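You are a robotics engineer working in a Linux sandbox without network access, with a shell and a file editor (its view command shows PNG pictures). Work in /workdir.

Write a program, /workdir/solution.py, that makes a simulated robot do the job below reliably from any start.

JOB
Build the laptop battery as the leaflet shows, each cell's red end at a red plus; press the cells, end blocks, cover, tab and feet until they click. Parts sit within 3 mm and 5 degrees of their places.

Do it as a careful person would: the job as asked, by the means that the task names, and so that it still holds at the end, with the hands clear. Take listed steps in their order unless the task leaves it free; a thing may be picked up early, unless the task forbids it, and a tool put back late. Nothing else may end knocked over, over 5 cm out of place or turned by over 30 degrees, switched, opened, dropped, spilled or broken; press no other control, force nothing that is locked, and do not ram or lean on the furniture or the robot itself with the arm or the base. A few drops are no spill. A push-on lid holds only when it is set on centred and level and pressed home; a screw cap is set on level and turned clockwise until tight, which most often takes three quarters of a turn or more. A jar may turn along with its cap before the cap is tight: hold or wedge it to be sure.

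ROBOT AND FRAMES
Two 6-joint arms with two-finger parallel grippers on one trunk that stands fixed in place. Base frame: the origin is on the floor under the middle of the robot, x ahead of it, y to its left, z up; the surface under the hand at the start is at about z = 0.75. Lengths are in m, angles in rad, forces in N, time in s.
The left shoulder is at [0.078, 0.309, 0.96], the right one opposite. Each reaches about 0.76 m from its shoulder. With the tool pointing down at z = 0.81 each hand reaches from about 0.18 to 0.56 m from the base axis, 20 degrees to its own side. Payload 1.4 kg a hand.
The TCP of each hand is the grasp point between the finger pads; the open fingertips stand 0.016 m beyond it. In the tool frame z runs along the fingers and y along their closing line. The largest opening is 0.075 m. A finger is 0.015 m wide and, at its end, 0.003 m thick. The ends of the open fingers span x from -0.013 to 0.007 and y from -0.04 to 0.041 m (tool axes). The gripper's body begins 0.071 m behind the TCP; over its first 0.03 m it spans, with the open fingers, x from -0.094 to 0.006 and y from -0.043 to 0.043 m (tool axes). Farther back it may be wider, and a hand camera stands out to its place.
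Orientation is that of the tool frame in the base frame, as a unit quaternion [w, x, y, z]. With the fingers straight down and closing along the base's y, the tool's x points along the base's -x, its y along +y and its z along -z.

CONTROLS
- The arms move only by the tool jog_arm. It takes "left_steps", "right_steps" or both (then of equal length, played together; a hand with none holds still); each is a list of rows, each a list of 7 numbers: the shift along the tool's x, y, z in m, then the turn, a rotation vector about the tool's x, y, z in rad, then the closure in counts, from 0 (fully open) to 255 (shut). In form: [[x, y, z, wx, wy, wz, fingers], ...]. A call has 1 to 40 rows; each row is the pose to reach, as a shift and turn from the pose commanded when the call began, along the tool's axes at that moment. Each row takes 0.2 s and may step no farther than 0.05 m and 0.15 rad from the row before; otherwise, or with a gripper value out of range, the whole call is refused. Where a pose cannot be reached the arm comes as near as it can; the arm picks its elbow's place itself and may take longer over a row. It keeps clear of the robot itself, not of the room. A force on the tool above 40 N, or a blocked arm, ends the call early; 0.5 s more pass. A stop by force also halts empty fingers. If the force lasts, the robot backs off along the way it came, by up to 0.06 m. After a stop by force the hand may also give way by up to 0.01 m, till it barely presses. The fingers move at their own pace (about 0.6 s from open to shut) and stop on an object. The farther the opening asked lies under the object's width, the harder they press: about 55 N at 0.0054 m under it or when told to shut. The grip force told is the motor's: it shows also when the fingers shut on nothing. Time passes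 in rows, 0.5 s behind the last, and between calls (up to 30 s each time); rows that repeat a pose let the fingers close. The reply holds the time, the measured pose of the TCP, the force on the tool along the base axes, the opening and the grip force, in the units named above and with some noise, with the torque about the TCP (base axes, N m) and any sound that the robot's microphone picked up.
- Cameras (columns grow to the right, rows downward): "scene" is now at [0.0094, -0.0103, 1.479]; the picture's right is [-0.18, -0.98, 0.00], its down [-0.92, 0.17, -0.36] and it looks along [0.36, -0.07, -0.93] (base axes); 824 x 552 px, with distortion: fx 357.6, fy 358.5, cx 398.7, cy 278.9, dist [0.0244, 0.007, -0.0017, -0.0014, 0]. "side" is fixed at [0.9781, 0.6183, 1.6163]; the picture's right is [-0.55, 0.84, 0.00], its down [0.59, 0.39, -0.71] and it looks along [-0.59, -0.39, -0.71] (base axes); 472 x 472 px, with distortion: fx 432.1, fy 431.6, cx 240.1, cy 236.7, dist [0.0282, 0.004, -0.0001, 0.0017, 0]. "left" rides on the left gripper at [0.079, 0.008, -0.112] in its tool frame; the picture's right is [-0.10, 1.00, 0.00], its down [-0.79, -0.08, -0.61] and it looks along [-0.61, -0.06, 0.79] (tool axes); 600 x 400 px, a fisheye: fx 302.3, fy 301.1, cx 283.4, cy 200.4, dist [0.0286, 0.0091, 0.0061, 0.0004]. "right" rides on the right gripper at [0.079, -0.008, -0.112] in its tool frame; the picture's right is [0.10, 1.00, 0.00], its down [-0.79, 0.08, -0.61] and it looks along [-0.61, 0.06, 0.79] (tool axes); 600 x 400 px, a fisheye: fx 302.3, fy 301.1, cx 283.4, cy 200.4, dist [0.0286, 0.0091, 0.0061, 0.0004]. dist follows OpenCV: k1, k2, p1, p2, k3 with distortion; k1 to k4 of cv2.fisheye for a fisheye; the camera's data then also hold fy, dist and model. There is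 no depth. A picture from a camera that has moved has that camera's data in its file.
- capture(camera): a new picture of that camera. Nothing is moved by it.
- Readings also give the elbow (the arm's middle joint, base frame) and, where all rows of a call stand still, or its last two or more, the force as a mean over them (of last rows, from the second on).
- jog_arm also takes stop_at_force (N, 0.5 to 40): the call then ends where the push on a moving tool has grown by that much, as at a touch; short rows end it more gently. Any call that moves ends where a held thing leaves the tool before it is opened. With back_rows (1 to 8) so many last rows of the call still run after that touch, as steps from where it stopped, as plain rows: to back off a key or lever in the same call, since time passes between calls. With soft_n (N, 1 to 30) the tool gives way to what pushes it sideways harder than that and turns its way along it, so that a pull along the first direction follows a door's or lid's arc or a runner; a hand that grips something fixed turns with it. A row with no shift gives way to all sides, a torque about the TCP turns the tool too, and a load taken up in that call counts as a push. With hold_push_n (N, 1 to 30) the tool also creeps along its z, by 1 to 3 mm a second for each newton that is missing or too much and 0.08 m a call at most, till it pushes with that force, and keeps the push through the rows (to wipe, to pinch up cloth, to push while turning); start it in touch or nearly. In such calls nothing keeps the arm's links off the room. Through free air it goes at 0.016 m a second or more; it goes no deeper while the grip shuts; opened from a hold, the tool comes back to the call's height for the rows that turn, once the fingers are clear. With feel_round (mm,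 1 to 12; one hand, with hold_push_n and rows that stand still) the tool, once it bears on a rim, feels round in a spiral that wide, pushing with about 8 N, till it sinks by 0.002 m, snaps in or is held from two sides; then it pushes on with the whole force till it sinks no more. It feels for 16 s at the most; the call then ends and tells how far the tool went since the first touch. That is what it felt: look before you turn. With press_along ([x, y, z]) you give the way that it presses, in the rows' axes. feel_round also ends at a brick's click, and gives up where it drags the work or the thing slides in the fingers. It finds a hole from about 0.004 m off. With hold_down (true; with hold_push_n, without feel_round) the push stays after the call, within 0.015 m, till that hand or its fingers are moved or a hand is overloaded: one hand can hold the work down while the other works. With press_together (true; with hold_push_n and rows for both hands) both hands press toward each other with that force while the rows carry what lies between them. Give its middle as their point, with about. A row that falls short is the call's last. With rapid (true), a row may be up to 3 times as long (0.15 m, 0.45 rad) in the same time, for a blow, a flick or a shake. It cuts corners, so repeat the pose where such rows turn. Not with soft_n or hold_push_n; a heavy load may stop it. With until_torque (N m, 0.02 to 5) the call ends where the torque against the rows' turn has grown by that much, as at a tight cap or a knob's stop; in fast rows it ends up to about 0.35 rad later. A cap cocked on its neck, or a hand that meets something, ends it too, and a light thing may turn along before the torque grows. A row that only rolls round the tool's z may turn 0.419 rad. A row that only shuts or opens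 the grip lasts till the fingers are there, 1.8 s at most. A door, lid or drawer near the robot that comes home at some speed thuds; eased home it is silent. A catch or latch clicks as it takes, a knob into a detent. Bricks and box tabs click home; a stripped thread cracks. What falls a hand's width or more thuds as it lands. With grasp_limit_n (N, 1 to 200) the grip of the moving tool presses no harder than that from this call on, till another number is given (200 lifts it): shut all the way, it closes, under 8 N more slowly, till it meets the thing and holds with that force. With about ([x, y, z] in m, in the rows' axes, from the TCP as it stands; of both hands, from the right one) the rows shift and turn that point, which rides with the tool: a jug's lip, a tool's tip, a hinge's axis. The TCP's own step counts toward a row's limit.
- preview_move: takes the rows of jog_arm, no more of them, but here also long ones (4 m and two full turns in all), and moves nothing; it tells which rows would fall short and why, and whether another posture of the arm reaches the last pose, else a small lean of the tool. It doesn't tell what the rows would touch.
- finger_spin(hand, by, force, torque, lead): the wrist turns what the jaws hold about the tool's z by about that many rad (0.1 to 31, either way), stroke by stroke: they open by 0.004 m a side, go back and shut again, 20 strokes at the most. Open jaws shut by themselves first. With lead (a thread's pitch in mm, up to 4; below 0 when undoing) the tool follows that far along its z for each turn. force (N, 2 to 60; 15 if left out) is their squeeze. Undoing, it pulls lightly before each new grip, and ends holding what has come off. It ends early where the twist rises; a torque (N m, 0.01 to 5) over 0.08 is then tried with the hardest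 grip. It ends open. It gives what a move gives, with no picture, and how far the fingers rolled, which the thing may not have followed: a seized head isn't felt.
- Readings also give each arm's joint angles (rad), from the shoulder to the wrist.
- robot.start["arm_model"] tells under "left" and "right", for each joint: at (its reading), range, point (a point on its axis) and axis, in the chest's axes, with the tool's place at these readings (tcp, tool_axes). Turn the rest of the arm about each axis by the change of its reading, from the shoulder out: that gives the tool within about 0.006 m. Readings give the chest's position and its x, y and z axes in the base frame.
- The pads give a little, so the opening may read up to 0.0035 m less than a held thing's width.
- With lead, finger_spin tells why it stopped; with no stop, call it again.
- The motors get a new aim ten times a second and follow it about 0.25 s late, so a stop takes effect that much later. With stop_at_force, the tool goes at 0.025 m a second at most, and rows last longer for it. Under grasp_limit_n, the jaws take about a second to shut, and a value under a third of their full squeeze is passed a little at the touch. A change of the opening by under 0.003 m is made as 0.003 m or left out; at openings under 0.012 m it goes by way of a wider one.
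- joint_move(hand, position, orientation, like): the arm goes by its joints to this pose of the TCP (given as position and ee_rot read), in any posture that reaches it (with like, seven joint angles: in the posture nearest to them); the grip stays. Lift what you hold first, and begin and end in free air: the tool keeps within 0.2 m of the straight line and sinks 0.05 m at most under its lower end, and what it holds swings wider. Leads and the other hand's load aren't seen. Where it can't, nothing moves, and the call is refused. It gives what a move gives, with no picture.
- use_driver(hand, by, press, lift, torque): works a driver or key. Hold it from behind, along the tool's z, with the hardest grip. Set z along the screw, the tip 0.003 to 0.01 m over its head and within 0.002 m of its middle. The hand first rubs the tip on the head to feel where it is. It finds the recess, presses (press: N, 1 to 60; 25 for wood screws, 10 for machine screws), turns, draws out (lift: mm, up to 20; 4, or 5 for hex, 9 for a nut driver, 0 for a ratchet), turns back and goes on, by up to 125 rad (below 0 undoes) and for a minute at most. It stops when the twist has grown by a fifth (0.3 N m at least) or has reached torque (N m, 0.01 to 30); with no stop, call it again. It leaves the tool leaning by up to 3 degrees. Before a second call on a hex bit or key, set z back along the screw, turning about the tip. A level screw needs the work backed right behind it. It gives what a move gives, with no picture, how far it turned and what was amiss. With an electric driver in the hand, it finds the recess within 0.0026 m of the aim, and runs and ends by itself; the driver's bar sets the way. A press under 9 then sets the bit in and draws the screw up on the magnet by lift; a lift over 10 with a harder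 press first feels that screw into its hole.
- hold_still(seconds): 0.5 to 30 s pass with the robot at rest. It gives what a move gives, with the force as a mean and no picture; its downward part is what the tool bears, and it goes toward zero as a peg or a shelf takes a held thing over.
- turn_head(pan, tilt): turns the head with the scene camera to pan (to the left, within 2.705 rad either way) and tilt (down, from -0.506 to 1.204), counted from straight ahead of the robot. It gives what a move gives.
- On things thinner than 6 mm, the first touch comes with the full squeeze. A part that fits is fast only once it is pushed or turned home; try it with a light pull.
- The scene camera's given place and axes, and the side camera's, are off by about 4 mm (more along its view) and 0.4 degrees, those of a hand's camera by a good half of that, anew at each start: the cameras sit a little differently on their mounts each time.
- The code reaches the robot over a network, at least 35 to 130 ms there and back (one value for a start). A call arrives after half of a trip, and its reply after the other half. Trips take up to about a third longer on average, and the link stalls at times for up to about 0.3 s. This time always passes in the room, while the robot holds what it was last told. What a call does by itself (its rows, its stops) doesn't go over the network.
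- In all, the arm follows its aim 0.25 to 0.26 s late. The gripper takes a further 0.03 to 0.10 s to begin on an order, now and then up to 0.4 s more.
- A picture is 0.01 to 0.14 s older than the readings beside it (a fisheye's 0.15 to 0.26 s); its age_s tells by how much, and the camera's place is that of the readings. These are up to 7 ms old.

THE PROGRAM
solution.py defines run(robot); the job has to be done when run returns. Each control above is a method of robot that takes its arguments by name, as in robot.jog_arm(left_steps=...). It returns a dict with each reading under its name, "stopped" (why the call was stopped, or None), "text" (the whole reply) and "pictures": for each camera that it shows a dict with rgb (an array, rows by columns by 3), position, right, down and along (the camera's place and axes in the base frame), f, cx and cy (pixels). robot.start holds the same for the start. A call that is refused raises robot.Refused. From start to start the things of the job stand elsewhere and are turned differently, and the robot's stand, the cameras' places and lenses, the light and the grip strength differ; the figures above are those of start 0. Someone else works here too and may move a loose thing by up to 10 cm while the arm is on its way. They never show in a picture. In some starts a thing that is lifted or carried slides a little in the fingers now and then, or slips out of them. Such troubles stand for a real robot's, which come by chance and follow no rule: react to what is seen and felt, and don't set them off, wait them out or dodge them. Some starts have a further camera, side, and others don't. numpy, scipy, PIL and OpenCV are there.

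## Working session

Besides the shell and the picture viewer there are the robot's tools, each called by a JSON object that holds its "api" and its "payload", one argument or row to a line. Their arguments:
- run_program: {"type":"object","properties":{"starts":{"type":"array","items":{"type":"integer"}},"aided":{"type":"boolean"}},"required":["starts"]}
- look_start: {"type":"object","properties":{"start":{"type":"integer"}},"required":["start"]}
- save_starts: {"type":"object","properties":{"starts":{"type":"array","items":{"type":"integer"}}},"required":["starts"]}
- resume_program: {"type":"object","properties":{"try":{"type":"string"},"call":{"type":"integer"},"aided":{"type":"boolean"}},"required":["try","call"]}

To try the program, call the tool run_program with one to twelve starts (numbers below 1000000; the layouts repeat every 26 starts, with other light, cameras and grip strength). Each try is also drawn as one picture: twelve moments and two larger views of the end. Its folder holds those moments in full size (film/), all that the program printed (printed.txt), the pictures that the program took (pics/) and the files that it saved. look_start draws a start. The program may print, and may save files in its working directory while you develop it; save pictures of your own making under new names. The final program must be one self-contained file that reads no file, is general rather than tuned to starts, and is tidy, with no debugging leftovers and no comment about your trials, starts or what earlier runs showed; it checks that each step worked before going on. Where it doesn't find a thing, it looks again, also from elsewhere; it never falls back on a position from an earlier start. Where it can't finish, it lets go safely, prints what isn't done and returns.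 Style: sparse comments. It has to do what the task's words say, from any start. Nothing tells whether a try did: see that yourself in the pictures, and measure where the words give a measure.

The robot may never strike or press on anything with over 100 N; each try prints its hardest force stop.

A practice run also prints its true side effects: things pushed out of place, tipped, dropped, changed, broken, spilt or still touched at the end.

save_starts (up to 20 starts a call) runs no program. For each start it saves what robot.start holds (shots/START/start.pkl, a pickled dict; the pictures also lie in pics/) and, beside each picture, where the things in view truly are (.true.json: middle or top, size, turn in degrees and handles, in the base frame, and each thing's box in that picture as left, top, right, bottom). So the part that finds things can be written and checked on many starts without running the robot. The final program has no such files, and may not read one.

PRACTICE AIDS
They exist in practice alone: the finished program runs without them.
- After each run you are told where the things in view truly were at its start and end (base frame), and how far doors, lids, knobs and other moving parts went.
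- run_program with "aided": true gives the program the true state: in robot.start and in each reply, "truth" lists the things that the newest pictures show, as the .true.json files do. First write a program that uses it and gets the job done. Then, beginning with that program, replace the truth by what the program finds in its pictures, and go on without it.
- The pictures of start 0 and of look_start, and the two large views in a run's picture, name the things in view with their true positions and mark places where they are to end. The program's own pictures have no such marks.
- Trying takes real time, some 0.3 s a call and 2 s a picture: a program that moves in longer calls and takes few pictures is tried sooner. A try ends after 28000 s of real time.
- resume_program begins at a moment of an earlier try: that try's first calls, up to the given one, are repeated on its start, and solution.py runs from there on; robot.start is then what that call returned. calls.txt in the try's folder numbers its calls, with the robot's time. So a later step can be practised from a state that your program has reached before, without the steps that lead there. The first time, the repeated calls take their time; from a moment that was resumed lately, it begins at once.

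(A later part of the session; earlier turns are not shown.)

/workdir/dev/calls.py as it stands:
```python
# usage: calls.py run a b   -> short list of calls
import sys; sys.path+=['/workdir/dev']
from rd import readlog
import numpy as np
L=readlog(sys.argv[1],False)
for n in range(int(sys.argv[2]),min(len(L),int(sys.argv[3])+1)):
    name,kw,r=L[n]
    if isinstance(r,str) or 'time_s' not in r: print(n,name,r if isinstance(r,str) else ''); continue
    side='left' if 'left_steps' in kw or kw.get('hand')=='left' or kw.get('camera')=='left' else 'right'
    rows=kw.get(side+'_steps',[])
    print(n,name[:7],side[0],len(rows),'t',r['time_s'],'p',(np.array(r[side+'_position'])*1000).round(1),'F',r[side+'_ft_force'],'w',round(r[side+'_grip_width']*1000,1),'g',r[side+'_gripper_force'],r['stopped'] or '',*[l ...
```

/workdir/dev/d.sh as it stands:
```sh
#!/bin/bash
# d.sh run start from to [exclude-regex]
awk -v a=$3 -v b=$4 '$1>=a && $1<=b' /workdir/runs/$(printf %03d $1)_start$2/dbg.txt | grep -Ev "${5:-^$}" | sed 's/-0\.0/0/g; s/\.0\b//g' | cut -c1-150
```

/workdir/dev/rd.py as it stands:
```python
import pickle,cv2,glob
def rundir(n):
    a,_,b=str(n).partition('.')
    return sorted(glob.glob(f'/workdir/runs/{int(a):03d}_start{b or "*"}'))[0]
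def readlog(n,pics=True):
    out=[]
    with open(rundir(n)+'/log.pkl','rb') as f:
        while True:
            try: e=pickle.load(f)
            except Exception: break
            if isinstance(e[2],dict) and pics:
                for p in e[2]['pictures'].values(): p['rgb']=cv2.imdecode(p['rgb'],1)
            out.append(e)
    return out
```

```bash
cat /tmp/bash_jobs.1000/5078f7971514/stdout; tail -5 /tmp/bash_jobs.1000/5078f7971514/stderr
```

```text
243 1.64984 1.05331 14 6
68/dbg.txt:19	76/dbg.txt:23	77/dbg.txt:15	78/dbg.txt:20	79/dbg.txt:15	80/dbg.txt:22	81/dbg.txt:24	83/dbg.txt:19	86/dbg.txt:22	90/dbg.txt:19	92/dbg.txt:19	93/dbg.txt:26
215 land move [ -1.  42.   7. -44.   2.   6.] err [ 3.  3.  8. -5. -0.  6.] trim [ 0.  1.  2. -2.  0.  0.]
217 land move [ -1.  23.  10. -29.  -0.  -6.] err [ 2.  5. -8.  0.  3.  1.] trim [ 0. -0.  2. -0.  0.  2.]
223 reac move [ -7.   6.   1. -22.  -2.  -1.] err [-3. -4.  9. -6.  2.  3.] trim [ 0. -1.  2. -1.  0.  0.]
240 reac move [  6.  26.  27. -57.  -3.  -0.] err [ 1. -2.  2. -1. -0. -4.] trim [ 0. -1.  2.  1.  0.  2.]
242 land move [ -2.  55.   2. -52.   3.   6.] err [ 2. -3. -1.  3.  2.  5.] trim [ 0. -1.  2.  1.  0.  0.]
244 land move [ -2.  38.   2. -32.  -4.  -9.] err [ 2. -2.  3. -2. -9. -9.] trim [ 0. -0.  2.  0.  0.  2.]
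250 reac move [ 16.  21.   6.  29. -39.  36.] err [-15. -11.   2. -49.  50. -36.] trim [0. 0. 2. 0. 0. 0.]
269 land move [  8.  25.  24. -67.   1.  -3.] err [ 5. 10. -6. 15. -5. -0.] trim [ 2.  3.  2.  1. -2.  2.]
271 land move [ -5.  18.  23. -47.  13.   3.] err [-4. -8. -1. -5. 13.  4.] trim [ 0.  0.  3. -1.  0.  2.]
273 land move [  1.  29.  22. -33. -12.  -6.] err [-6. -3.  9. -7. -5. -5.] trim [ 0.  2.  4. -0. -2.  2.]
294 reac move [  3.  27.  31. -57.   2.   0.] err [ 4.  1.  8. -6. -2. -4.] trim [ 2.  3.  1.  2. -1.  2.]
296 land move [  4.  35.  20. -46.  -1.  -4.] err [ 3.  3. -8.  8.  1. -1.] trim [ 2.  3. -1.  3. -1.  2.]
```

```bash
cd /workdir && dev/d.sh 34 77 245 254; dev/d.sh 29 25 257 268; python3 dev/calls.py 29.25 262 268; cat > tmp/t6.py <<'EOF'
import sys,glob,os; sys.path+=['/workdir/dev']
from rd import readlog
import cv2,numpy as np
L=readlog('34.77'); cv2.imwrite('tmp/o1.png',np.hstack([L[n][2]['pictures']['right']['rgb'][...,::-1] for n in (246,251)]))
for d in sorted(glob.glob('/workdir/runs/0[23]*')):
    run=f"{int(d.split('/')[-1][:3])}.{d.split('start')[1]}"
    if not os.path.exists(d+'/log.pkl') or int(run.split('.')[0])<24: continue
    L=readlog(run,False)
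    for n,(name,kw,r) in enumerate(L):
        for s in ('left','right'):
            if isinstance(r,dict) and s+'_steps' in kw and kw[s+'_steps'][-1][6]==255 and r[s+'_grip_width']>.004 and r[s+'_gripper_force']<12: print(run,n,r[s+'_grip_width'],r[s+'_gripper_force'],end=' | ')
EOF
python3 tmp/t6.py
```

```text
245 width 8.20 9.00 
246 look r 0.56/234 0.61/684 [0 0 -0.2 0.1 0 0] 
246 hold 0.49/300 [-0.7 -0.2 -0.2 -0.1 -0.6 -0.2] 8.20 
251 look r 0.75/150 0.51/358 [0.2 3.5 0 0.3 0.1 0] 
251 hold 0.21/334 [-0.5 -2.1 0.1 -0.8 1.7 -2.1] 7.80 
251 hold 0.34/312 [-0.6 -1.1 13.9 -0.1 -14.2 -2.2] 7.80 
253 TROUBLE the right arm stopped short: stopped in row 10 (right hand): the held thing left the tool; the commanded pose is now the measured one 
257 look r 0.67/203 0.48/580 [0 -0.1 0.2 0 0 0] 
257 measure board 0.15 False [92.1 89 -5.5 90 0 -176.4] TRUE [100.5 83.6 -1] y-178 t0
257 found board [99.7 84 -1 0 0 -177.3] TRUE [100.5 83.6 -1] y-178 t0
259 look r 0.66/189 0.49/560 [0.3 -0.1 -0.6 0 -0.1 -0.2] 
259 measure board 0.84 True [99.7 84.4 -1 0 0 3.2] TRUE [100.5 83.6 -1] y-178 t0
259 refine board 0.52/611 True [99.6 84.4 -1 1.4 0 2.7] TRUE [100.5 83.6 -1] y-178 t0
259 plan right 1.45 True take [82.3 81.7 18.1 -172.5 4 3.2] leave [-47.3 -0.6 34.1 180 4 0] 
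262 look r 0.50/194 0.59/644 [0.5 0.8 0.3 0.1 0 0.1] 
262 refine board 0.60/323 True [99.4 84.2 -1 1.4 -0.2 2.7] TRUE [100.5 83.6 -1] y-178 t0
263 landed [-0.7 -1 0.2 0 0 0.1] 
264 width 8.00 9.00 
265 look r 0.56/228 0.60/733 [-0.5 -0.4 0.2 0 0.1 -0.1] 
265 hold 0.47/295 [-0.1 -0.1 -0.1 0 -0.2 0.1] 8.00 
267 TROUBLE the right arm stopped short: stopped in row 2 (right hand): the held thing left the tool; the commanded pose is now the measured one 
262 capture 
263 jog_arm r 8 t 481.8 p [ 477.4 -162.2  776.3] F [-0.2, -0.1, 3.5] w 19.0 g 0.0 
264 jog_arm r 2 t 483.2 p [ 477.4 -162.3  776.2] F [0.7, 1.3, 3.4] w 8.0 g 41.8 
265 capture 
266 jog_arm r 4 t 485.1 p [ 473.8 -161.3  802.8] F [0.4, -1.4, -3.0] w 8.0 g 40.9 
267 jog_arm r 2 t 487.0 p [ 473.7 -161.2  826.4] F [1.1, -0.5, -0.2] w 0.0 g 41.6 stopped in row 2 (right hand): the held thing left the tool; the commanded pose is now the measured one
268 jog_arm r 2 t 488.0 p [ 470.3 -163.1  843.3] F [0.4, -0.3, -3.0] w 0.0 g 41.8 
24.1 31 0.0294 0.3 | 24.3 340 0.0152 0.0 | 24.3 347 0.0155 0.0 | 24.3 354 0.0208 0.1 | 24.3 368 0.013 0.0 | 26.11 315 0.012 0.1 | 26.11 434 0.0055 0.1 | 26.11 441 0.0198 0.0 | 26.4 411 0.0128 0.1 | 26.4 418 0.0121 0.1 | 26.4 425 0.0065 0.1 | 26.4 432 0.0202 0.0 | 26.4 439 0.005 0.1 | 26.4 453 0.0196 0.1 | 26.4 467 0.0106 0.0 | 28.6 192 0.0192 0.0 | 29.25 138 0.0077 0.1 | 29.39 320 0.0183 0.1 | 34.68 106 0.0299 0.1 | 34.77 248 0.0082 0.6 | 34.81 336 0.0052 0.0 | 
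```

View /workdir/tmp/o1.png

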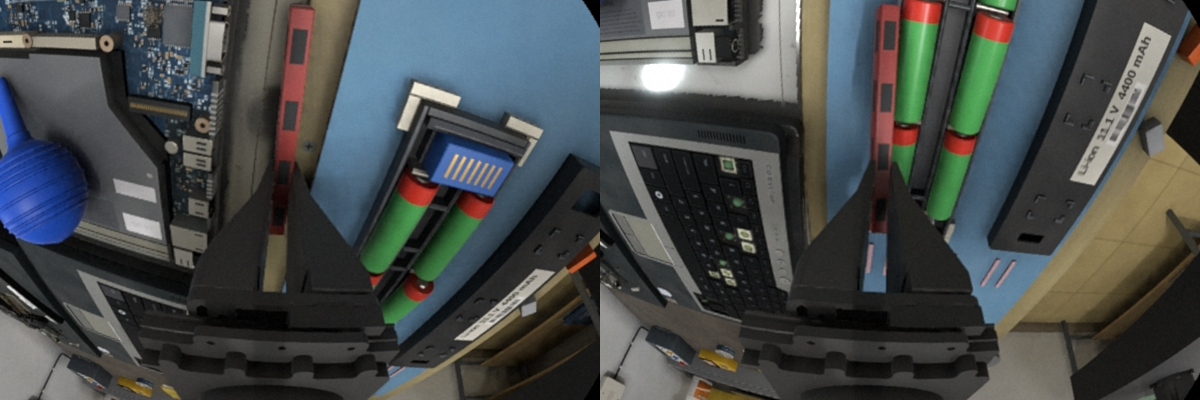

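```bash
cd /workdir && grep -n "def plausible" -A4 src/*.py; grep -n "def spread" -A4 src/*.py; sed -n 75,175p src/50_vision.py
```

```text
src/10_math.py:71:def plausible(step, cov):
src/10_math.py-72-    return step @ np.linalg.solve(cov, step) < 25
src/10_math.py:66:def spread(shift, turn_deg):
src/10_math.py-67-    """The covariance of a step with these standard deviations."""
src/10_math.py-68-    return np.diag(np.r_[np.ones(3) * shift, np.full(3, DEG) * turn_deg] ** 2)
src/10_math.py-69-
src/10_math.py-70-
        keep = np.unique(cells, axis=0, return_index=True)[1]
        keep = keep[np.all((pixels[keep] > 3) & (pixels[keep] < np.array(view.hidden.shape[::-1]) - 4), 1)]
        keep = keep[view.hidden[pixels[keep, 1].astype(int), pixels[keep, 0].astype(int)] == 0]

        sight = points[keep] - view.eye
        across = unit(np.cross(sight, along[keep]))
        aside = across * norm(sight)[:, None] * 1.2 / view.focal[0]
        depth, colour, _ = cast(solids + others, view.eye, unit(np.vstack([sight, sight - aside, sight + aside])))
        depth, colour = depth.reshape(3, -1), tone(colour).reshape(3, -1, 3)
        step = colour[2] - colour[1]
        good = (depth[0] > norm(sight) - 0.7) & (depth.min(0) > norm(sight) - 12) & ~(norm(step) < 0.25)
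        keep, across, self.step = keep[good], across[good], step[good]
        self.points, self.pixels, tangent = points[keep], pixels[keep], tangent[keep]
        self.count = len(keep)
        if not self.count:
            return
        normal = tangent[:, ::-1] * (-1, 1)
        gain = np.sum((view.project(self.points + 0.1 * across) - self.pixels) * normal, 1) / 0.1
        self.normal = normal * np.sign(gain)[:, None]
        self.jacobian = np.abs(gain)[:, None] * np.c_[across, np.cross(self.points - pivot, across)]
        sigma = np.sqrt(np.sum(self.jacobian @ cov * self.jacobian, 1))
        self.range = int(np.clip(3 * np.median(sigma), 3, 70)) + 4
        self.read_profiles(view, tangent)

    def read_profiles(self, view, tangent):
        self.offsets = np.arange(-self.range, self.range + 1)
        lines = self.pixels[:, None] + self.offsets[:, None] * self.normal[:, None]
        samples = [view.sample(lines + shift * tangent[:, None]) for shift in (-1, 0, 1)]
        rgb = np.mean([s[0] for s in samples], 0)
        clear = ndimage.minimum_filter1d(samples[1][1], 5, axis=1)
        change = ndimage.correlate1d(tone(rgb), [-0.5, -0.5, 0, 0.5, 0.5], axis=1)
        size = norm(change) + 1e-6
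        known = np.isfinite(self.step[:, :1])
        agree = np.where(known, np.maximum(np.sum(change * unit(self.step)[:, None], 2), 0) / size, 0.8)
        scale = np.where(known, 0.06 + 0.3 * norm(self.step)[:, None], 0.4)
        self.response = np.tanh(size * agree / scale) * agree ** 2 * clear
        self.slope = norm(ndimage.correlate1d(rgb, [-0.25, -0.75, 0, 0.75, 0.25], axis=1))

    def search(self, mean, cov):
        """The step, within the prior, that lays the most edge points on fitting edges."""
        rng, root = np.random.default_rng(0), np.linalg.cholesky(cov)
        rows = rng.permutation(self.count)[:350]
        centre, shape = np.zeros(6), np.eye(6) * 1.2
        for _ in range(7):
            trials = centre + rng.standard_normal((700, 6)) @ shape.T
            shifts = (mean + trials @ root.T) @ self.jacobian[rows].T
            width = max(np.median(shifts.std(0)) / 3, 0.7)
            wide = ndimage.maximum_filter1d(self.response[rows], 2 * int(width / 1.5) + 1, axis=1)
            wide = np.pad(ndimage.gaussian_filter1d(wide, width, axis=1), ((0, 0), (1, 1)))
            columns = np.clip(np.round(shifts).astype(int) + self.range + 1, 0, 2 * self.range + 2)
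            score = wide[np.arange(len(rows)), columns].mean(1) - 0.002 * np.sum(trials ** 2, 1)
            best = trials[np.argsort(-score)[:35]]
            centre, shape = best[:12].mean(0), np.linalg.cholesky(1.2 * np.cov(best.T) + 1e-6 * np.eye(6))
        return mean + root @ centre

    def nearest_edges(self, expected, slack):
        """For each profile the place and strength of the best edge near the expected place."""
        before, here, after = self.slope[:, :-2], self.slope[:, 1:-1], self.slope[:, 2:]
        places = self.offsets[1:-1] + np.clip(0.5 * (after - before) / (2 * here - before - after + 1e-6), -0.5, 0.5)
        strength = self.response[:, 1:-1] * ((here > before) & (here >= after))
        pick = np.arange(self.count), np.argmax(strength / (1 + ((places - expected[:, None]) / slack) ** 2), 1)
        return places[pick], strength[pick]

    def refine(self, mean, cov, slack):
        """Robust least squares: the step, its covariance and the share of the edges found."""
        step, prior = np.zeros(6), np.linalg.inv(cov)
        for width in np.geomspace(slack, 0.9, 5):
            places, strength = self.nearest_edges(self.jacobian @ step, 1.5 * width)
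            self.weight = strength / (1 + ((places - self.jacobian @ step) / width) ** 2) ** 2
            weighted = self.jacobian.T * self.weight / (0.5 + self.weight.sum() / 100)
            information = prior + weighted @ self.jacobian
            step = np.linalg.solve(information, prior @ mean + weighted @ places)
        found = strength * np.exp(-0.5 * (places - self.jacobian @ step) ** 2)
        return step, np.linalg.inv(information), found.mean()


class Fit:
    """A pose, its covariance, and how well and at how many points the picture bears it out."""

    def __init__(self, T, cov, score=0.0, count=0):
        self.T, self.cov, self.score, self.count = T, cov, score, count


def align(view, model, prior, cov, others=(), spacing=3.0, search=True):
    """Moves the model from its prior pose until its edges lie on those of the picture."""
    fit = Fit(prior, cov)
    for slack in ((None, 4.0, 1.5) if search else (3.0, 1.5)):
        outline = Outline(view, moved(model, fit.T), list(others), fit.T[:3, 3], cov * (slack is None), spacing)
        if outline.count < 8:
            return Fit(prior, cov)
        if slack is None:
            fit = Fit(nudged(fit.T, outline.search(np.zeros(6), cov)), cov)
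        else:
            step, after, score = outline.refine(offset(prior, fit.T), cov, slack)
            fit = Fit(nudged(fit.T, step), after, score, outline.count)
    return fit
```

```bash
cd /workdir && wc -l src/*.py && cat src/90_job.py
```

```text
    72 src/10_math.py
    61 src/20_kin.py
    86 src/30_solid.py
   182 src/40_world.py
   172 src/50_vision.py
   253 src/55_find.py
   333 src/60_arm.py
   248 src/70_plan.py
   257 src/80_scene.py
   343 src/90_job.py
  2007 total
# ---------------------------------------------------------------- the job

GRIP_FORCE, PRESS_FORCES = 40, (14, 20, 26, 31, 36)
PRESS_POINT, CELL_UNDER_TIPS = np.array([5.8, 0, 15.5]), np.array([1.5, 0, 24.7])


class Job:
    """Fills the seats in the leaflet's order."""

    def __init__(self, robot):
        self.robot, self.scene, self.planner, self.last_move, self.pops = robot, Scene(robot), None, None, 0

    def heard(self, sound):
        return sum(line.count(sound) for arm in self.scene.arms for line in arm.heard)

    @property
    def clicked(self):
        return self.heard("snap") + self.heard("click") > 0

    def forget_sounds(self):
        self.pops += self.heard("pop")
        for arm in self.scene.arms:
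            arm.heard.clear()

    def check_hold(self, arm, view, covs):
        """Measures how the part lies in the fingers; a wider covariance wins only if it fits clearly better."""
        turn, believed, least = np.kron(np.eye(2), arm.tool[:3, :3]), arm.tool @ arm.hold, 0.2
        for cov in (turn @ cov @ turn.T for cov in covs):
            fit = align(view, arm.load.model, believed, cov, self.scene.fixed + self.scene.loose(), 2.0)
            note("hold", f"{fit.score:.2f}/{fit.count}", turn.T @ offset(fit.T, believed), arm.width)
            if fit.score > least and plausible(offset(fit.T, believed), cov):
                arm.hold, least = inv(arm.tool) @ fit.T, fit.score + 0.08

    def pick(self, part, move):
        scene, arm, planned = self.scene, move.arm, part.T
        arm.opening = min(move.width + move.gap, OPEN)
        scene.reach(arm, pose(22 * way_out(move.take)) @ move.take)
        part.missed.append(move.take)
        if not scene.refine(part, scene.look(arm), spread((1.5, 1.5, 0.3), (0.7, 0.7, 2))) and len(part.missed) % 2:
            raise Trouble(f"the {part.kind.name} is not under the fingers")
        take = part.T @ inv(planned) @ move.take
        arm.land(take)
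        arm.grip(0, grasp_limit_n=GRIP_FORCE)
        note("width", arm.width, move.width)
        if abs(arm.width + PAD_GIVE - move.width) > 1.8:
            arm.grip(min(max(move.width, arm.width) + move.gap, OPEN))
            arm.back_off()
            raise Trouble(f"the grasp of the {part.kind.name} failed")
        scene.parts.remove(part)
        arm.load, arm.hold, self.last_move, part.missed = part, move.hold, move, []
        view = scene.look(arm)
        arm.hold = nudged(move.hold, offset(inv(arm.tool) @ part.T, inv(take) @ part.T) * (1, 0, 1, 0, 1, 0))
        self.check_hold(arm, view, [spread((0.8, 0.4, 0.5), (0.5, 1.5, 0.5))])
        arm.back_off()

    def look_at_load(self, arm):
        view = self.scene.look(arm)
        if arm.load.kind is not FOOT:  # grey on grey shows too little
            self.check_hold(arm, view, [spread((0.5, 0.3, 0.4), (0.4, 1.5, 0.4)), spread((3, 0.3, 3), (0.5, 4, 0.5))])

    def bring(self, arm, target):
        """Carries the part to above the target and makes sure that it is still held, and how."""
        self.scene.reach(arm, raised(target @ inv(arm.hold), 22))
        if abs(arm.width + PAD_GIVE - self.last_move.width) > 4:
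            raise Trouble(f"the {arm.load.kind.name} has slipped out")
        self.look_at_load(arm)

    def let_go(self, arm, gap):
        part = arm.load
        part.T, part.charts = arm.tool @ arm.hold, []
        part.top = part.T[:3, 2]
        arm.send([arm.q])
        arm.load = None
        self.scene.parts.append(part)
        arm.grip(min(arm.width + PAD_GIVE + gap, OPEN))
        arm.back_off()

    def set_down(self, arm, target):
        self.bring(arm, target)
        T = target @ inv(arm.hold)
        arm.bear([(raised(T, 6), np.zeros(3), 3), (T, -EZ, 3), (T, -EZ, 1)], arm.hold[:3, 3])
        note("set down", offset(arm.tool, T))
        if offset(arm.tool, T)[2] > 6:
            arm.back_off()
            self.scene.survey()
            self.scene.blocked.append(arm.load.kind.hull.moved(target))
            raise Trouble(f"something lies where the {arm.load.kind.name} was to be put down")
        self.let_go(arm, PICK_GAP)

    def ease_in(self, arm, seat, target, signs, pull):
        """Comes down beside the seat with the leading edge low, drags that edge against the far rim, and levels."""
        size, axes = seat.kind.size, self.scene.battery.T[:3, :2]
        sole, T = target[:3, 3] - EZ * size[2] / 2, target @ inv(arm.hold)

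        def tool_at(shift, height):
            slope = axes @ (np.sign(shift) * np.clip(seat.dip / size[:2], -8 * DEG, 8 * DEG))
            return pose(sole + axes @ shift + EZ * (height - sole[2]), np.cross(slope, EZ)) @ pose(-sole) @ T

        shift, legs, drag = signs * np.sum([slide for slide, _ in seat.slides], 0), [], np.zeros(3)
        arm.go(tool_at(shift, seat.slides[0][1] + 13), 10, rest=0)
        for slide, height in seat.slides:
            sinking = height < seat.slides[0][1]
            kept = np.zeros(3) if sinking else 0.3 * drag
            legs += [(tool_at(shift, height - 0.3), kept, 4), (tool_at(shift, height), kept - (2.5 if sinking else 1.2) * EZ, 2)]
            moved_on = pose(-axes @ (signs * slide)) @ tool_at(shift, height)
            drag = kept - pull * axes @ unit(np.sign(signs * slide))
            legs += [(moved_on, drag - 1.2 * EZ, 4), (moved_on, drag - 0.5 * EZ, 1)]
            shift = shift - signs * slide
        legs += [(moved_on, 0.3 * drag - seat.weight * EZ, 2), (T, 0.3 * drag - seat.weight * EZ, 5), (T, np.zeros(3), 2)]
        arm.bear(legs, apply(inv(T), sole))
        note("read", offset(arm.tool @ arm.hold, target))

    def went_in(self, arm, seat, target):
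        """Looks whether the held part is in its seat. The load bends the arm, so the calibration must not learn from this."""
        calibration = copy.deepcopy(arm.calibration)
        arm.calibration.fade(0, 2)
        self.look_at_load(arm)
        miss = offset(arm.tool @ arm.hold, self.scene.battery.T @ target)
        note("eased in", self.signs, miss, arm.heard, arm.tool @ arm.hold, truth=seat.kind)
        arm.calibration = calibration
        self.scene.battery.cov = self.scene.battery.cov + sliding(0.6, 0.2)
        slack = seat.slack if seat.kind in (FOOT, TAB) else np.maximum(seat.slack, 4)
        level = abs(miss[4]) < 3 * DEG or seat.kind is not CELL
        rim = {FOOT: 1.1, TAB: 1.1, CELL: 1.7, COVER: 1.7}.get(seat.kind, 2.7)
        return self.clicked or bool(np.all(np.abs(miss[:2]) < slack) and miss[2] < rim and level)

    def insert(self, arm, seat, target):
        """Eases the part into its seat, from another side whenever it is left riding on a rim."""
        battery = self.scene.battery
        self.forget_sounds()
        for attempt, (x, y) in enumerate(seat.signs):
            self.bring(arm, battery.T @ target)
            lean = battery.T[:3, 1] @ arm.tool[:3, 2]
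            if abs(lean) > 0.22 and seat.kind not in (GAUGE, BLOCK):  # a leaning tool can drag a part, but hardly shove it
                y = np.sign(lean)
            if seat.kind is CELL:
                x *= -arm.chain.sign
            self.signs = np.array([x, y]) * 1.0  # dbg
            try:
                self.ease_in(arm, seat, battery.T @ target, np.array([x, y]), seat.drag + attempt // 2)
            except OutOfReach:
                continue
            if self.went_in(arm, seat, target):
                sunk = offset(arm.tool @ arm.hold, battery.T @ target)[2] < -1.8  # fingers between two cells would prise one out
                return self.let_go(arm, (2.6 if sunk else 5) if arm.width > 62 else 9 if seat.clicks else 3.2)
            arm.back_off(15)
        raise Trouble(f"the {seat.name} does not go in")

    def press(self, part, seat):
        """Presses the part with the fingertips, harder each time, until it clicks.

        A cell rolls away under an edge and tips over its middle: it takes the flat of two fingertips, well apart.
        """
        place, point, uphill = part.place + EZ * part.kind.size[2] / 2, PRESS_POINT, np.zeros(3)
        if part.kind is CELL:
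            uphill = part.T[:3, 0] * np.clip(np.round(part.T[2, 0] / 0.09), -1, 1)
            place, point = np.r_[(self.scene.battery.T @ seat.T)[:2, 3], part.place[2] + 0.8] + 10 * uphill, CELL_UNDER_TIPS
        arm, T = self.scene.aim(place, point, **seat.posture)
        down = -EZ - 0.7 * (part.kind is CELL) * T[:3, 2] * (1, 1, 0) / T[2, 2]
        arm.opening = 26 if part.kind is CELL else 6
        self.scene.reach(arm, raised(T, 16))
        arm.bear([(raised(T, 4), np.zeros(3), 3), (T, np.zeros(3), 2), (T, 3 * down, 2)], point)
        note("touch", offset(arm.tool, T), T)
        T = arm.tool
        with contextlib.suppress(Trouble):
            for force in PRESS_FORCES:
                if not self.clicked:
                    push = force * down - 3 * uphill
                    arm.bear([(T, push, 5), (T, push, 2), (T, 2 * down, 2)], point)
                    note("press", force, offset(arm.tool, T), arm.heard)
                    T = raised(T, min(offset(arm.tool, T)[2], 0))
            arm.back_off()
        arm.regain_step()

    def push(self, place, shift):
        """Pushes at a place on the side of something with the shut fingertips."""
        arm, T = self.scene.aim(place, FINGER_TIP * EZ)
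        points, way = apply(T, HAND_POINTS) - place, unit(shift)
        T = pose(-way * np.max(points[points[:, 2] < 10] @ way) - EZ * points[:, 2].min()) @ T
        arm.opening = 0
        self.scene.reach(arm, pose(-5 * way) @ T)
        arm.follow([(arm.joints_for(pose(shift) @ T), 2.5)], rest=1)
        arm.follow([(arm.joints_for(pose(-5 * way) @ arm.tool), 5)], rest=0)
        arm.back_off()

    def reseat_shell(self):
        """Looks at both ends of the shell in turn, and pushes it back in if it has been lifted onto a bracket."""
        scene, fine = self.scene, 0
        for end, overshoot in zip(itertools.cycle((125, -125)), np.arange(3, 9, 0.5)):
            astray = scene.shell_astray(scene.look_at(np.array([end, 0, 10]), (10, 0, 60)))
            fine = fine + 1 if astray is None else 0
            if fine == 2:
                return
            if astray is not None:
                normals = SHELL_NORMALS @ scene.shell_home[:3, :3].T
                shifts = np.sum((apply(astray, SHELL_HANDLES) - apply(scene.shell_home, SHELL_HANDLES)) * normals, 1)
                i = shifts.argmax()
                note("push shell", i, shifts[i])
                self.push(apply(astray, SHELL_HANDLES[i]), -(shifts[i] + overshoot) * normals[i])
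                scene.battery.T, scene.battery.cov = scene.shell_home, sliding(1, 0.4)
        raise Trouble("the shell is out of its brackets")

    def look_at_seat(self, seat):
        scene = self.scene
        look = functools.partial(scene.look_at, apply(scene.battery.T, seat.T[:3, 3]), PRESS_POINT + 35 * EZ, (0,), **seat.posture)
        view = look()
        if scene.shell_astray(view) is None:
            return view
        self.reseat_shell()
        return look()

    def lies_in(self, part, seat, height):
        """Looks whether the part lies in its seat, at most so high above its place."""
        scene, believed = self.scene, part.T
        view = self.look_at_seat(seat)
        place = min((scene.battery.T @ T for T in seat.ways), key=lambda T: norm(T[:3, 0] - believed[:3, 0]))
        for start, doubt in ((raised(place, height), seat.doubt), (raised(place, height / 2), 2 * seat.doubt)):
            part.T = start
            if scene.refine(part, view, doubt):
                miss = offset(part.T, place)
                note("in seat", miss)
                most_turn = (np.inf, 15 if part.presses else 4, 6) if seat.kind is CELL else 8 if height else 4
                return bool(np.all(np.abs(miss[:2]) < seat.slack) and miss[2] < height + 2 and np.all(np.abs(miss[3:]) / DEG < most_turn))
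        part.T = believed
        return False

    def plan(self, seat, part):
        """The part to use and its next move, planned from a close look."""
        scene = self.scene
        self.planner = planner = Planner(scene, seat)
        for _ in range(8):
            if not scene.count(seat.kind):
                scene.search(seat.kind)
            if part not in scene.parts:
                part = min((other for other in scene.parts if other.kind is seat.kind), key=planner.ease)
            if scene.inspect(part):
                break
        else:
            raise Trouble(f"the {seat.kind.name} is not where it seemed to be")
        move = planner.move(part)
        if not move:
            part.detours += 1
            raise Trouble(f"there is no way to grasp the {seat.kind.name}")
        note("plan", move.arm.side, move.cost, move.final, "take", move.take, "leave", move.leave)
        return part, move

    def fetch(self, seat):
        """Carries a part to its seat, with as many changes of grasp as that takes."""
        part = None
        while True:
            part, move = self.plan(seat, part)
            target, battery = move.leave @ move.hold, self.scene.battery.T
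            self.pick(part, move)
            if move.final:
                self.insert(move.arm, seat, inv(battery) @ target)
                return part
            part.detours += 1
            self.set_down(move.arm, target)

    def settle(self, part, seat):
        """Presses the part home if it has to click, and tells whether it is seated."""
        if not seat.clicks:
            return self.lies_in(part, seat, 0)
        if not self.clicked and (part.top[2] > 0 or part.kind is CELL) and self.lies_in(part, seat, seat.proud):
            self.press(part, seat)
            part.presses += 1
            if part.presses % 2 == 0 and part.kind in (FOOT, TAB):  # these look the same upside down, but then never click
                part.top = -part.top
        return self.clicked

    def part_at(self, seat):
        return next((part for part in self.scene.parts if part.kind is seat.kind and norm(part.place - seat.T[:3, 3]) < 14), None)

    def fill(self, seat, attempt):
        scene = self.scene
        if attempt % 3 == 2:
            self.reseat_shell()
        elif attempt:
            self.look_at_seat(seat)
        if attempt and not self.part_at(seat):
            scene.survey()
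            scene.scan((0, 0, 0), seat.kind)
        part = self.part_at(seat)
        if not (part and self.settle(part, seat)):
            part = self.fetch(seat)
            if not self.settle(part, seat):
                raise Trouble(f"the {seat.name} is not seated")
        scene.parts.remove(part)
        scene.wanted.remove(seat.kind)
        scene.battery.model = scene.battery.model + moved(seat.kind.solids, seat.T)
        self.forget_sounds()

    def secure(self, filled):
        """A pop means that a part has come loose: presses those that lie open again, the nearest first, until one clicks."""
        first = next((i for i, seat in enumerate(filled) if seat.kind is COVER), 0)
        for seat in sorted(filled[first:], key=lambda seat: norm((seat.T - filled[-1].T)[:2, 3] * (1, 3)) or 100):
            if self.pops and seat.clicks:
                self.look_at_seat(seat)
                self.press(Part(seat.kind, self.scene.battery.T @ raised(seat.T, seat.proud / 2)), seat)
                self.pops -= self.clicked
                self.forget_sounds()
        self.pops = 0

    def recover(self):
        """Brings the arms back under control and puts down whatever they hold."""
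        for arm in self.scene.arms:
            if not arm.parked:
                arm.regain_step()
            if arm.load and abs(arm.width + PAD_GIVE - self.last_move.width) > 4:
                arm.load = None
            if arm.load:
                self.set_down(arm, self.planner.aside(arm.load, self.last_move) @ arm.hold)

    def persist(self, step, arguments):
        """Tries the step with each argument in turn until it works."""
        for argument in arguments:
            try:
                self.recover()
                step(argument)
                return True
            except (Trouble, self.robot.Refused) as trouble:
                print(f"Trouble: {trouble}")
                note("TROUBLE", trouble)
        return False

    def build(self):
        """Returns the seats that stay empty."""
        if not self.persist(self.scene.get_bearings, (0.0, -0.3, 0.3)):
            return SEATS
        for i, seat in enumerate(SEATS):
            if skip(self, seat): continue  # dbg
            note("=====", seat.name)
            if not self.persist(functools.partial(self.fill, seat), range(10)):
                return SEATS[i:]
            self.persist(self.secure, [SEATS[:i + 1]] * 3)
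        return []


def run(robot):
    job = Job(robot)
    empty = job.build()
    job.persist(job.scene.park, [None] * 3)
    print("Not done: " + ", ".join(seat.name for seat in empty) if empty else "The battery is built.")
```

```bash
cd /workdir && cat src/70_plan.py
```

```text
# ---------------------------------------------------------------- planning the grasps

class Seat:
    """A part's place in the battery and how it is eased into it.

    It rests `proud` above its place until it clicks. Each slide is an (x, y) offset from which the
    part is dragged to its place, and the height of its sole meanwhile, just under the rim.
    """

    def __init__(self, name, kind, middle, proud, slides):
        self.name, self.kind, self.T, self.proud, self.slides = name, kind, pose(middle), proud, slides
        self.clicks = kind not in (BOARD, CUTOUT)
        self.most_cant = 27 if kind is CELL else 0 if self.clicks else 12
        self.dip = -5.0 if kind is COVER else 5.0 if kind in (CELL, BOARD) else (2.2, 3.0) if kind in (GAUGE, BLOCK) else 2.2
        self.drag = 4.0 if kind in (GAUGE, BLOCK, CELL) else 3.0
        self.weight = 3.0 if kind in (GAUGE, BLOCK) else 0.5 if kind is CELL else 1.5 * self.clicks
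        self.signs = [(1, -1), (1, 1)] * 2 if kind in (GAUGE, BLOCK) else [(1, 1), (-1, -1), (-1, 1), (1, -1)]
        self.slack = np.array([3, 5] if kind is CELL else [2, 2])
        self.posture = {"lean": 4, "facing": EY} if kind is CELL else {"lean": 10}
        turns = (1, 6, 1.5) if kind is CELL else np.degrees(np.minimum(2.5 / kind.size[[1, 0, 0]], 0.1))
        self.doubt = spread((1.5, 1.5, proud / 2 + 0.7), turns)
        self.ways = [self.T] if kind in (CELL, COVER) else [self.T, self.T @ turned(EZ, np.pi)]


COVER_TOP = COVER_RAISE + COVER_HEIGHT
SEATS = [Seat("gauge", GAUGE, (-115.45, 0, 12.5), 1.5, [((2.5, 0), 12), ((0, 4), 9)]),
         Seat("contact block", BLOCK, (115.45, 0, 12.5), 1.5, [((-2.5, 0), 12), ((0, 4), 9)]),
         *(Seat(f"cell {i + 1}", CELL, (x, y, 12), 7, [((2.2, 0), 12.5)]) for i, (x, y) in enumerate(BAYS)),
         Seat("board", BOARD, (-30, 0, 12), 3, [((3, 1.5), 10.4)]),
         Seat("cutout", CUTOUT, (68, 0, 12), 3, [((2.5, 1.5), 9.9)]),
         Seat("cover", COVER, (0, 0, COVER_TOP - COVER_HEIGHT / 2), 1.5, [((2, 0), 13)]),
         *(Seat(name, kind, (x, y, COVER_TOP + kind.size[2] / 2), 1.4, [(slide, COVER_TOP + 0.9) for slide in ((0, 3), (2.2, 0))])
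           for name, kind, (x, y, _, _) in zip(("left foot", "right foot", "tab"), (FOOT, FOOT, TAB), CLIPS))]

# How far the fingertips stay above a part's underside when they close along its x or y.
TIP_HEIGHTS = {GAUGE: {0: 9.5, 1: 6.5}, BLOCK: {0: 9.5, 1: 6.5}, CELL: {0: 11.5, 1: 5.3}, BOARD: {1: 12}, CUTOUT: {0: 11.5, 1: 12},
               COVER: {1: 4.0}, FOOT: {0: 3.5, 1: 3.5}, TAB: {0: 3.2, 1: 3.2}}
PICK_GAP = 10.0
HAND_SLACK = 0.05 * np.maximum(norm(HAND_POINTS - FINGER_TIP * EZ) - 8, 0)


def hand_clearances(poses, widths, solids, enough=5.0):
    """How close the hand comes to the solids in each pose; its far parts are given more room."""
    if len(poses) > 800:
        return np.concatenate([hand_clearances(poses[i:i + 800], widths[i:i + 800], solids) for i in range(0, len(poses), 800)])
    points = (hand_outline(widths) @ poses[:, :3, :3].transpose(0, 2, 1) + poses[:, None, :3, 3]).reshape(-1, 3)
    order = np.argsort(points[:, 2])
    points, least = points[order], np.full(len(poses), enough)
    for solid in solids:
        low, high = solid.corners.min(0) - 12, solid.corners.max(0) + 12
        x, y, _ = points[:np.searchsorted(points[:, 2], high[2])].T
        near = np.flatnonzero((x > low[0]) & (x < high[0]) & (y > low[1]) & (y < high[1]))
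        trial, point = np.divmod(order[near], len(HAND_POINTS))
        np.minimum.at(least, trial, solid.distance(points[near]) - HAND_SLACK[point])
    return least


class Grasps:
    """Tool poses in a part's frame from which it can be set down turned by `lying`.

    Each also comes canted, one finger lower than the other: a cell does not mind, and a block rocks a little.
    """
    CANTS = np.array([0, -6, 6, -12, 12, -19, 19, -27, 27, -35, 35, -43, 43])

    def __init__(self, kind, lying=np.eye(4), rolling=False, lift=0.0):
        size, found = np.abs(lying[:3, :3]) @ kind.size, []
        heights = TIP_HEIGHTS[kind] if lying[2, 2] > 0.5 else {axis: max(size[2] - 9, 3) for axis in (0, 1) if size[axis] < 60}
        for axis, sign in itertools.product(heights, (1, -1)):
            closing, along, length = sign * np.eye(3)[axis], np.eye(3)[1 - axis], size[1 - axis]
            shifts = np.array([0, -0.5, 0.5, -1, 1]) * (0.4 * length - 12) if length > 50 else [0]
            cants = np.array([turned(EX if kind is CELL else along, cant * DEG) for cant in self.CANTS])
            for lean, shift in itertools.product(np.arange(-72, 73, 4) if rolling else np.arange(-44, 45, 4), shifts):
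                R = pose(turn=closing * lean * DEG)[:3, :3] @ np.c_[np.cross(EZ, closing), closing, -EZ]
                if rolling and abs(lean) > 29:
                    height = max(size[2] / 2 - 5, 3)
                    tips = along * (shift - np.sign(R[:, 2] @ along) * max(3 + 6 * abs(R[:, 0] @ along) - length / 2, 0))
                else:
                    height = min(heights[axis], size[2] - 5.5)
                    tips = along * (shift - R[:, 0] @ along * 6 * np.clip(-lean / 45, -1, 1))
                tips += EZ * (height - size[2] / 2 + 6 * abs(R[2, 0]))
                pivot = pose(EZ * height / 2 * (kind is not CELL))
                cost = 0.6 * (lean / 35) ** 2 + 8 * (shift / length) ** 2 + 0.3 * max(7 + height - size[2], 0)
                found.append((inv(lying) @ pivot @ cants @ inv(pivot) @ pose(tips, R) @ pose(-(FINGER_TIP + lift) * EZ),
                              size[axis], cost + lift ** 2))
        self.kind, self.lying = kind, lying
        self.poses, self.widths, self.costs = (np.array(column) for column in zip(*found))

    def best(self, extra_costs, count):
        """The cheapest grasps once these costs are added."""
        few, costs = copy.copy(self), self.costs + extra_costs
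        few.chosen = np.argsort(costs)[:min(count, np.isfinite(costs).sum())]
        few.poses, few.widths, few.costs = self.poses[few.chosen], self.widths[few.chosen], costs[few.chosen]
        return few

    def only(self, i, extra_cost=0.0):
        return self.best(np.where(np.arange(len(self.costs)) == i, extra_cost, np.inf), 1)

    def rate(self, arm, places, most_cant, gap=PICK_GAP, fixed=(), loose=(), ample=2.5, graze=0.0):
        """For each place of the part and each grasp the least cost, infinite if it is impossible, and the tool's pose."""
        cants = self.CANTS[np.abs(self.CANTS) <= most_cant]
        tools = np.array(places)[:, None, None] @ self.poses[:, :len(cants)]
        above = tools.copy()
        above[..., :3, 3] += 45 * way_out(tools)
        costs = np.maximum(arm.strain_at(tools), arm.strain_at(above)) + (cants / (25 if self.kind is CELL else 11)) ** 2
        for solids, least, ample in ((fixed, -graze, ample), (loose, -4 - graze, 4)):
            possible = np.nonzero(np.isfinite(costs))
            if solids and len(possible[0]):
                room = hand_clearances(tools[possible], self.widths[possible[1]] + gap, solids)
                costs[possible] += np.where(room > least, 0.25 * np.maximum(np.resize(ample, len(self.widths))[possible[1]] - room, 0) ** 2, np.inf)
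        return costs.min(2), np.take_along_axis(tools, costs.argmin(2)[..., None, None, None], 2)[:, :, 0]


class Move:
    """One carry: the tool's poses at both ends and the part's pose in the tool. A final move ends at the seat."""

    def __init__(self, cost, arm, grasp, gap, take, leave, final):
        self.cost, self.arm, self.grasp, self.width, self.gap, self.final = cost, arm, grasp, grasp.widths[0], gap, final
        self.hold, self.take, self.leave = inv(grasp.poses[0, 0]), take, leave


def cheapest(moves):
    return min((move for move in moves if move and np.isfinite(move.cost)), key=lambda move: move.cost, default=None)


def with_up(axis):
    """The turn that lays a part down with one of its sides up."""
    return pose(turn=np.cross(axis, EZ) * np.pi / 2)


class Planner:
    """Finds the best way for a part to its seat: directly, or by way of free spots on the mat."""
    TIGHTNESS = ((0, PICK_GAP), (0, 6), (2, PICK_GAP), (2, 6), (3.5, 8))

    def __init__(self, scene, seat):
        self.arms, self.seat, self.kind, self.loose, self.blocked = scene.arms, seat, seat.kind, scene.loose, scene.blocked
        self.fixed = scene.fixed + [box(both(900), both(900), (-300, TABLE))]
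        self.targets = [scene.battery.T @ raised(T, seat.proud) for T in seat.ways]
        self.at_seat = functools.cache(self.at_seat)

    def at_seat(self, arm, lift):
        grasps = Grasps(self.kind, lift=lift)
        ample = np.where(grasps.widths > 60, 0.5, 6) if self.kind is CELL else 2.5  # fingers beside a cell catch the shell's walls
        return grasps, *grasps.rate(arm, self.targets, self.seat.most_cant, 8 * self.seat.clicks, self.fixed, ample=ample)

    def ease(self, part):
        """Ranks the parts that could fill the seat; one that lies astray on the battery comes first."""
        move = self.direct(part, 0, PICK_GAP)
        return (move.cost if move else 20) + 3 * part.detours - 100 * np.all(np.abs(part.place[:2]) < (140, 35))

    def takes(self, arm, grasps, part, gap, graze=0.0):
        """What it costs to take the part with each grasp, and the tool's poses."""
        (costs,), (takes,) = grasps.rate(arm, [part.T], 45, gap, self.fixed, self.loose(), graze=graze)
        return costs + sum(2.0 * (np.abs(takes - T)[:, :3, :3].max((1, 2)) < 0.15) for T in part.missed), takes

    def direct(self, part, lift, gap):
        moves = []
        for arm in self.arms:
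            every, seat_costs, leaves = self.at_seat(arm, lift)
            grasps = every.best(seat_costs.min(0), 200)
            if len(grasps.costs) and (self.kind is CELL or part.T[2, 2] > 0.4):
                costs, takes = self.takes(arm, grasps, part, gap)
                costs += grasps.costs + 0.5 * arm.parked
                i = costs.argmin()
                leave = leaves[seat_costs[:, grasps.chosen[i]].argmin(), grasps.chosen[i]]
                moves.append(Move(costs[i], arm, grasps.only(i), gap, takes[i], leave, True))
        return cheapest(moves)

    def spots(self, part, lying):
        """Free poses on the mat and what it costs to go on from them. Cells go best on the rails, where they cannot roll."""
        half = np.abs(lying[:3, :3]) @ self.kind.size / 2
        grid = itertools.product(np.arange(-270, 271, 45), (-115, -55, -10), np.arange(0, 360, 30))
        spots = [(pose((x, y, half[2]), EZ * yaw * DEG) @ lying, 2.0 * (self.kind is CELL)) for x, y, yaw in grid]
        things = self.loose(part) + self.blocked + [solid for solid in self.fixed if solid.corners[:, 2].max() > 1]
        spots = [(T, cost) for T, cost in spots if clearance(apply(T, self.kind.points[::3]), things, 9) >= 9
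                 and np.all(apply(T, 0.6 * self.kind.hull.corners) @ OUTWARD.T < MAT_EDGES - 8)]
        if self.kind is CELL:
            railed = [pose((x, y, half[2]), EZ * yaw) for x, y in RAILS for yaw in (0, np.pi)]
            spots += [(T, 0.0) for T in railed if clearance(apply(T, self.kind.points), self.loose(part), 12) >= 12]
        places, costs = np.array([T for T, _ in spots]).reshape(-1, 4, 4), np.array([cost for _, cost in spots])
        costs = costs + self.onward(places, lying, self.loose(part)) + norm(places[:, :3, 3] - part.place) / 500
        return places, costs + 2.5 + 2 * part.detours

    def onward(self, places, lying, loose):
        upright = lying[2, 2] > 0.5
        least = (14.0 if upright else 28.0) + np.abs(places[:, 0, 3]) / 100
        for arm in self.arms:
            if upright:
                every, seat_costs, _ = self.at_seat(arm, 0)
                grasps = every.best(seat_costs.min(0), 30)
            else:
                every = Grasps(self.kind, rolling=True)
                grasps = every.best(np.where(np.abs(every.poses[:, 0, :3, 2] @ lying[2, :3] + 0.74) < 0.05, 8.0, np.inf), 12)
            least = np.minimum(least, np.min(grasps.rate(arm, places, 0, PICK_GAP, self.fixed, loose)[0] + grasps.costs, 1, initial=np.inf))
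        return least

    def lyings(self, part):
        """How the part may be put down next: it can be rolled by a quarter turn at a time."""
        up = part.T[2, :3]
        if self.kind is CELL or up[2] > 0.6:
            return [np.eye(4)]
        if up[2] < -0.8:
            return [with_up(sign * np.eye(3)[np.argmin(self.kind.size[:2])]) for sign in (1, -1)]
        axis = np.argmax(np.abs(up[:2]))
        return [with_up(np.sign(up[axis]) * np.eye(3)[axis])] + [np.eye(4)] * bool(up[2] > -0.5)

    def detour(self, part, lying, places, place_costs, lift, gap, graze=0.0):
        moves, every = [], Grasps(self.kind, lying, True, lift)
        for arm in self.arms if len(places) else []:
            costs, takes = self.takes(arm, every, part, gap, graze)
            for i in every.best(costs, 30).chosen:
                grasp = every.only(i, costs[i] + 0.5 * arm.parked)
                if not cheapest(moves) or grasp.costs[0] + place_costs.min() < cheapest(moves).cost:
                    cost, leave = self.set_down(arm, grasp, places, place_costs, self.loose(part))
                    moves.append(Move(cost, arm, grasp, gap, takes[i], leave, False))
        return cheapest(moves)

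    def set_down(self, arm, grasp, places, place_costs, loose):
        """The least cost with one grasp, and the tool's pose. The part may be let go on an edge, to fall flat."""
        closing, up = grasp.poses[0, 0, :3, 1], grasp.lying[2, :3]
        length, height = np.abs([np.cross(closing, up), up]) @ self.kind.size
        tilts = np.array([0, -0.17, 0.17, -0.35, 0.35, -0.55, 0.55]) * np.arctan2(length, height) if length < 50 else [0]
        targets = np.concatenate([raised(places @ turned(closing, a), (length * abs(np.sin(a)) - height * (1 - np.cos(a))) / 2
                                         * (self.kind is not CELL)) for a in tilts])
        base = np.concatenate([place_costs + grasp.costs[0] + 8 * a ** 2 for a in tilts])
        lowest = np.min((targets @ grasp.poses[0, 0])[:, 2] @ np.c_[HAND_POINTS, np.ones(len(HAND_POINTS))].T - HAND_SLACK, 1)
        short = np.argsort(np.where(lowest > 0.5, base + grasp.rate(arm, targets, 0)[0][:, 0], np.inf))[:60]
        costs, leaves = grasp.rate(arm, targets[short], 0, PICK_GAP, self.fixed + loose)
        costs = costs[:, 0] + base[short]
        return costs.min(), leaves[costs.argmin(), 0]

    def aside(self, part, move):
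        """The tool's pose at which to get rid of a part that is already in the hand."""
        places, costs = self.spots(part, move.grasp.lying)
        cost, leave = self.set_down(move.arm, move.grasp, places, costs, self.loose()) if len(places) else (np.inf, None)
        return leave if np.isfinite(cost) else move.take

    def move(self, part):
        """The cheapest next move; the fingers open less, reach less deep or graze things only where they have to."""
        best, stations = None, None
        for lift, gap in self.TIGHTNESS:
            best = cheapest([best, self.direct(part, lift, gap)])
            if best and best.cost < 3.2 + 2 * part.detours + lift ** 2:
                break
            stations = stations or [(lying, *self.spots(part, lying)) for lying in self.lyings(part)]
            best = cheapest([best, *(self.detour(part, *station, lift, gap) for station in stations)])
        for graze in (2, 4):
            best = best or cheapest(self.detour(part, *stations[0], lift, 7, graze) for lift in (1, 2.5))
        return best
```

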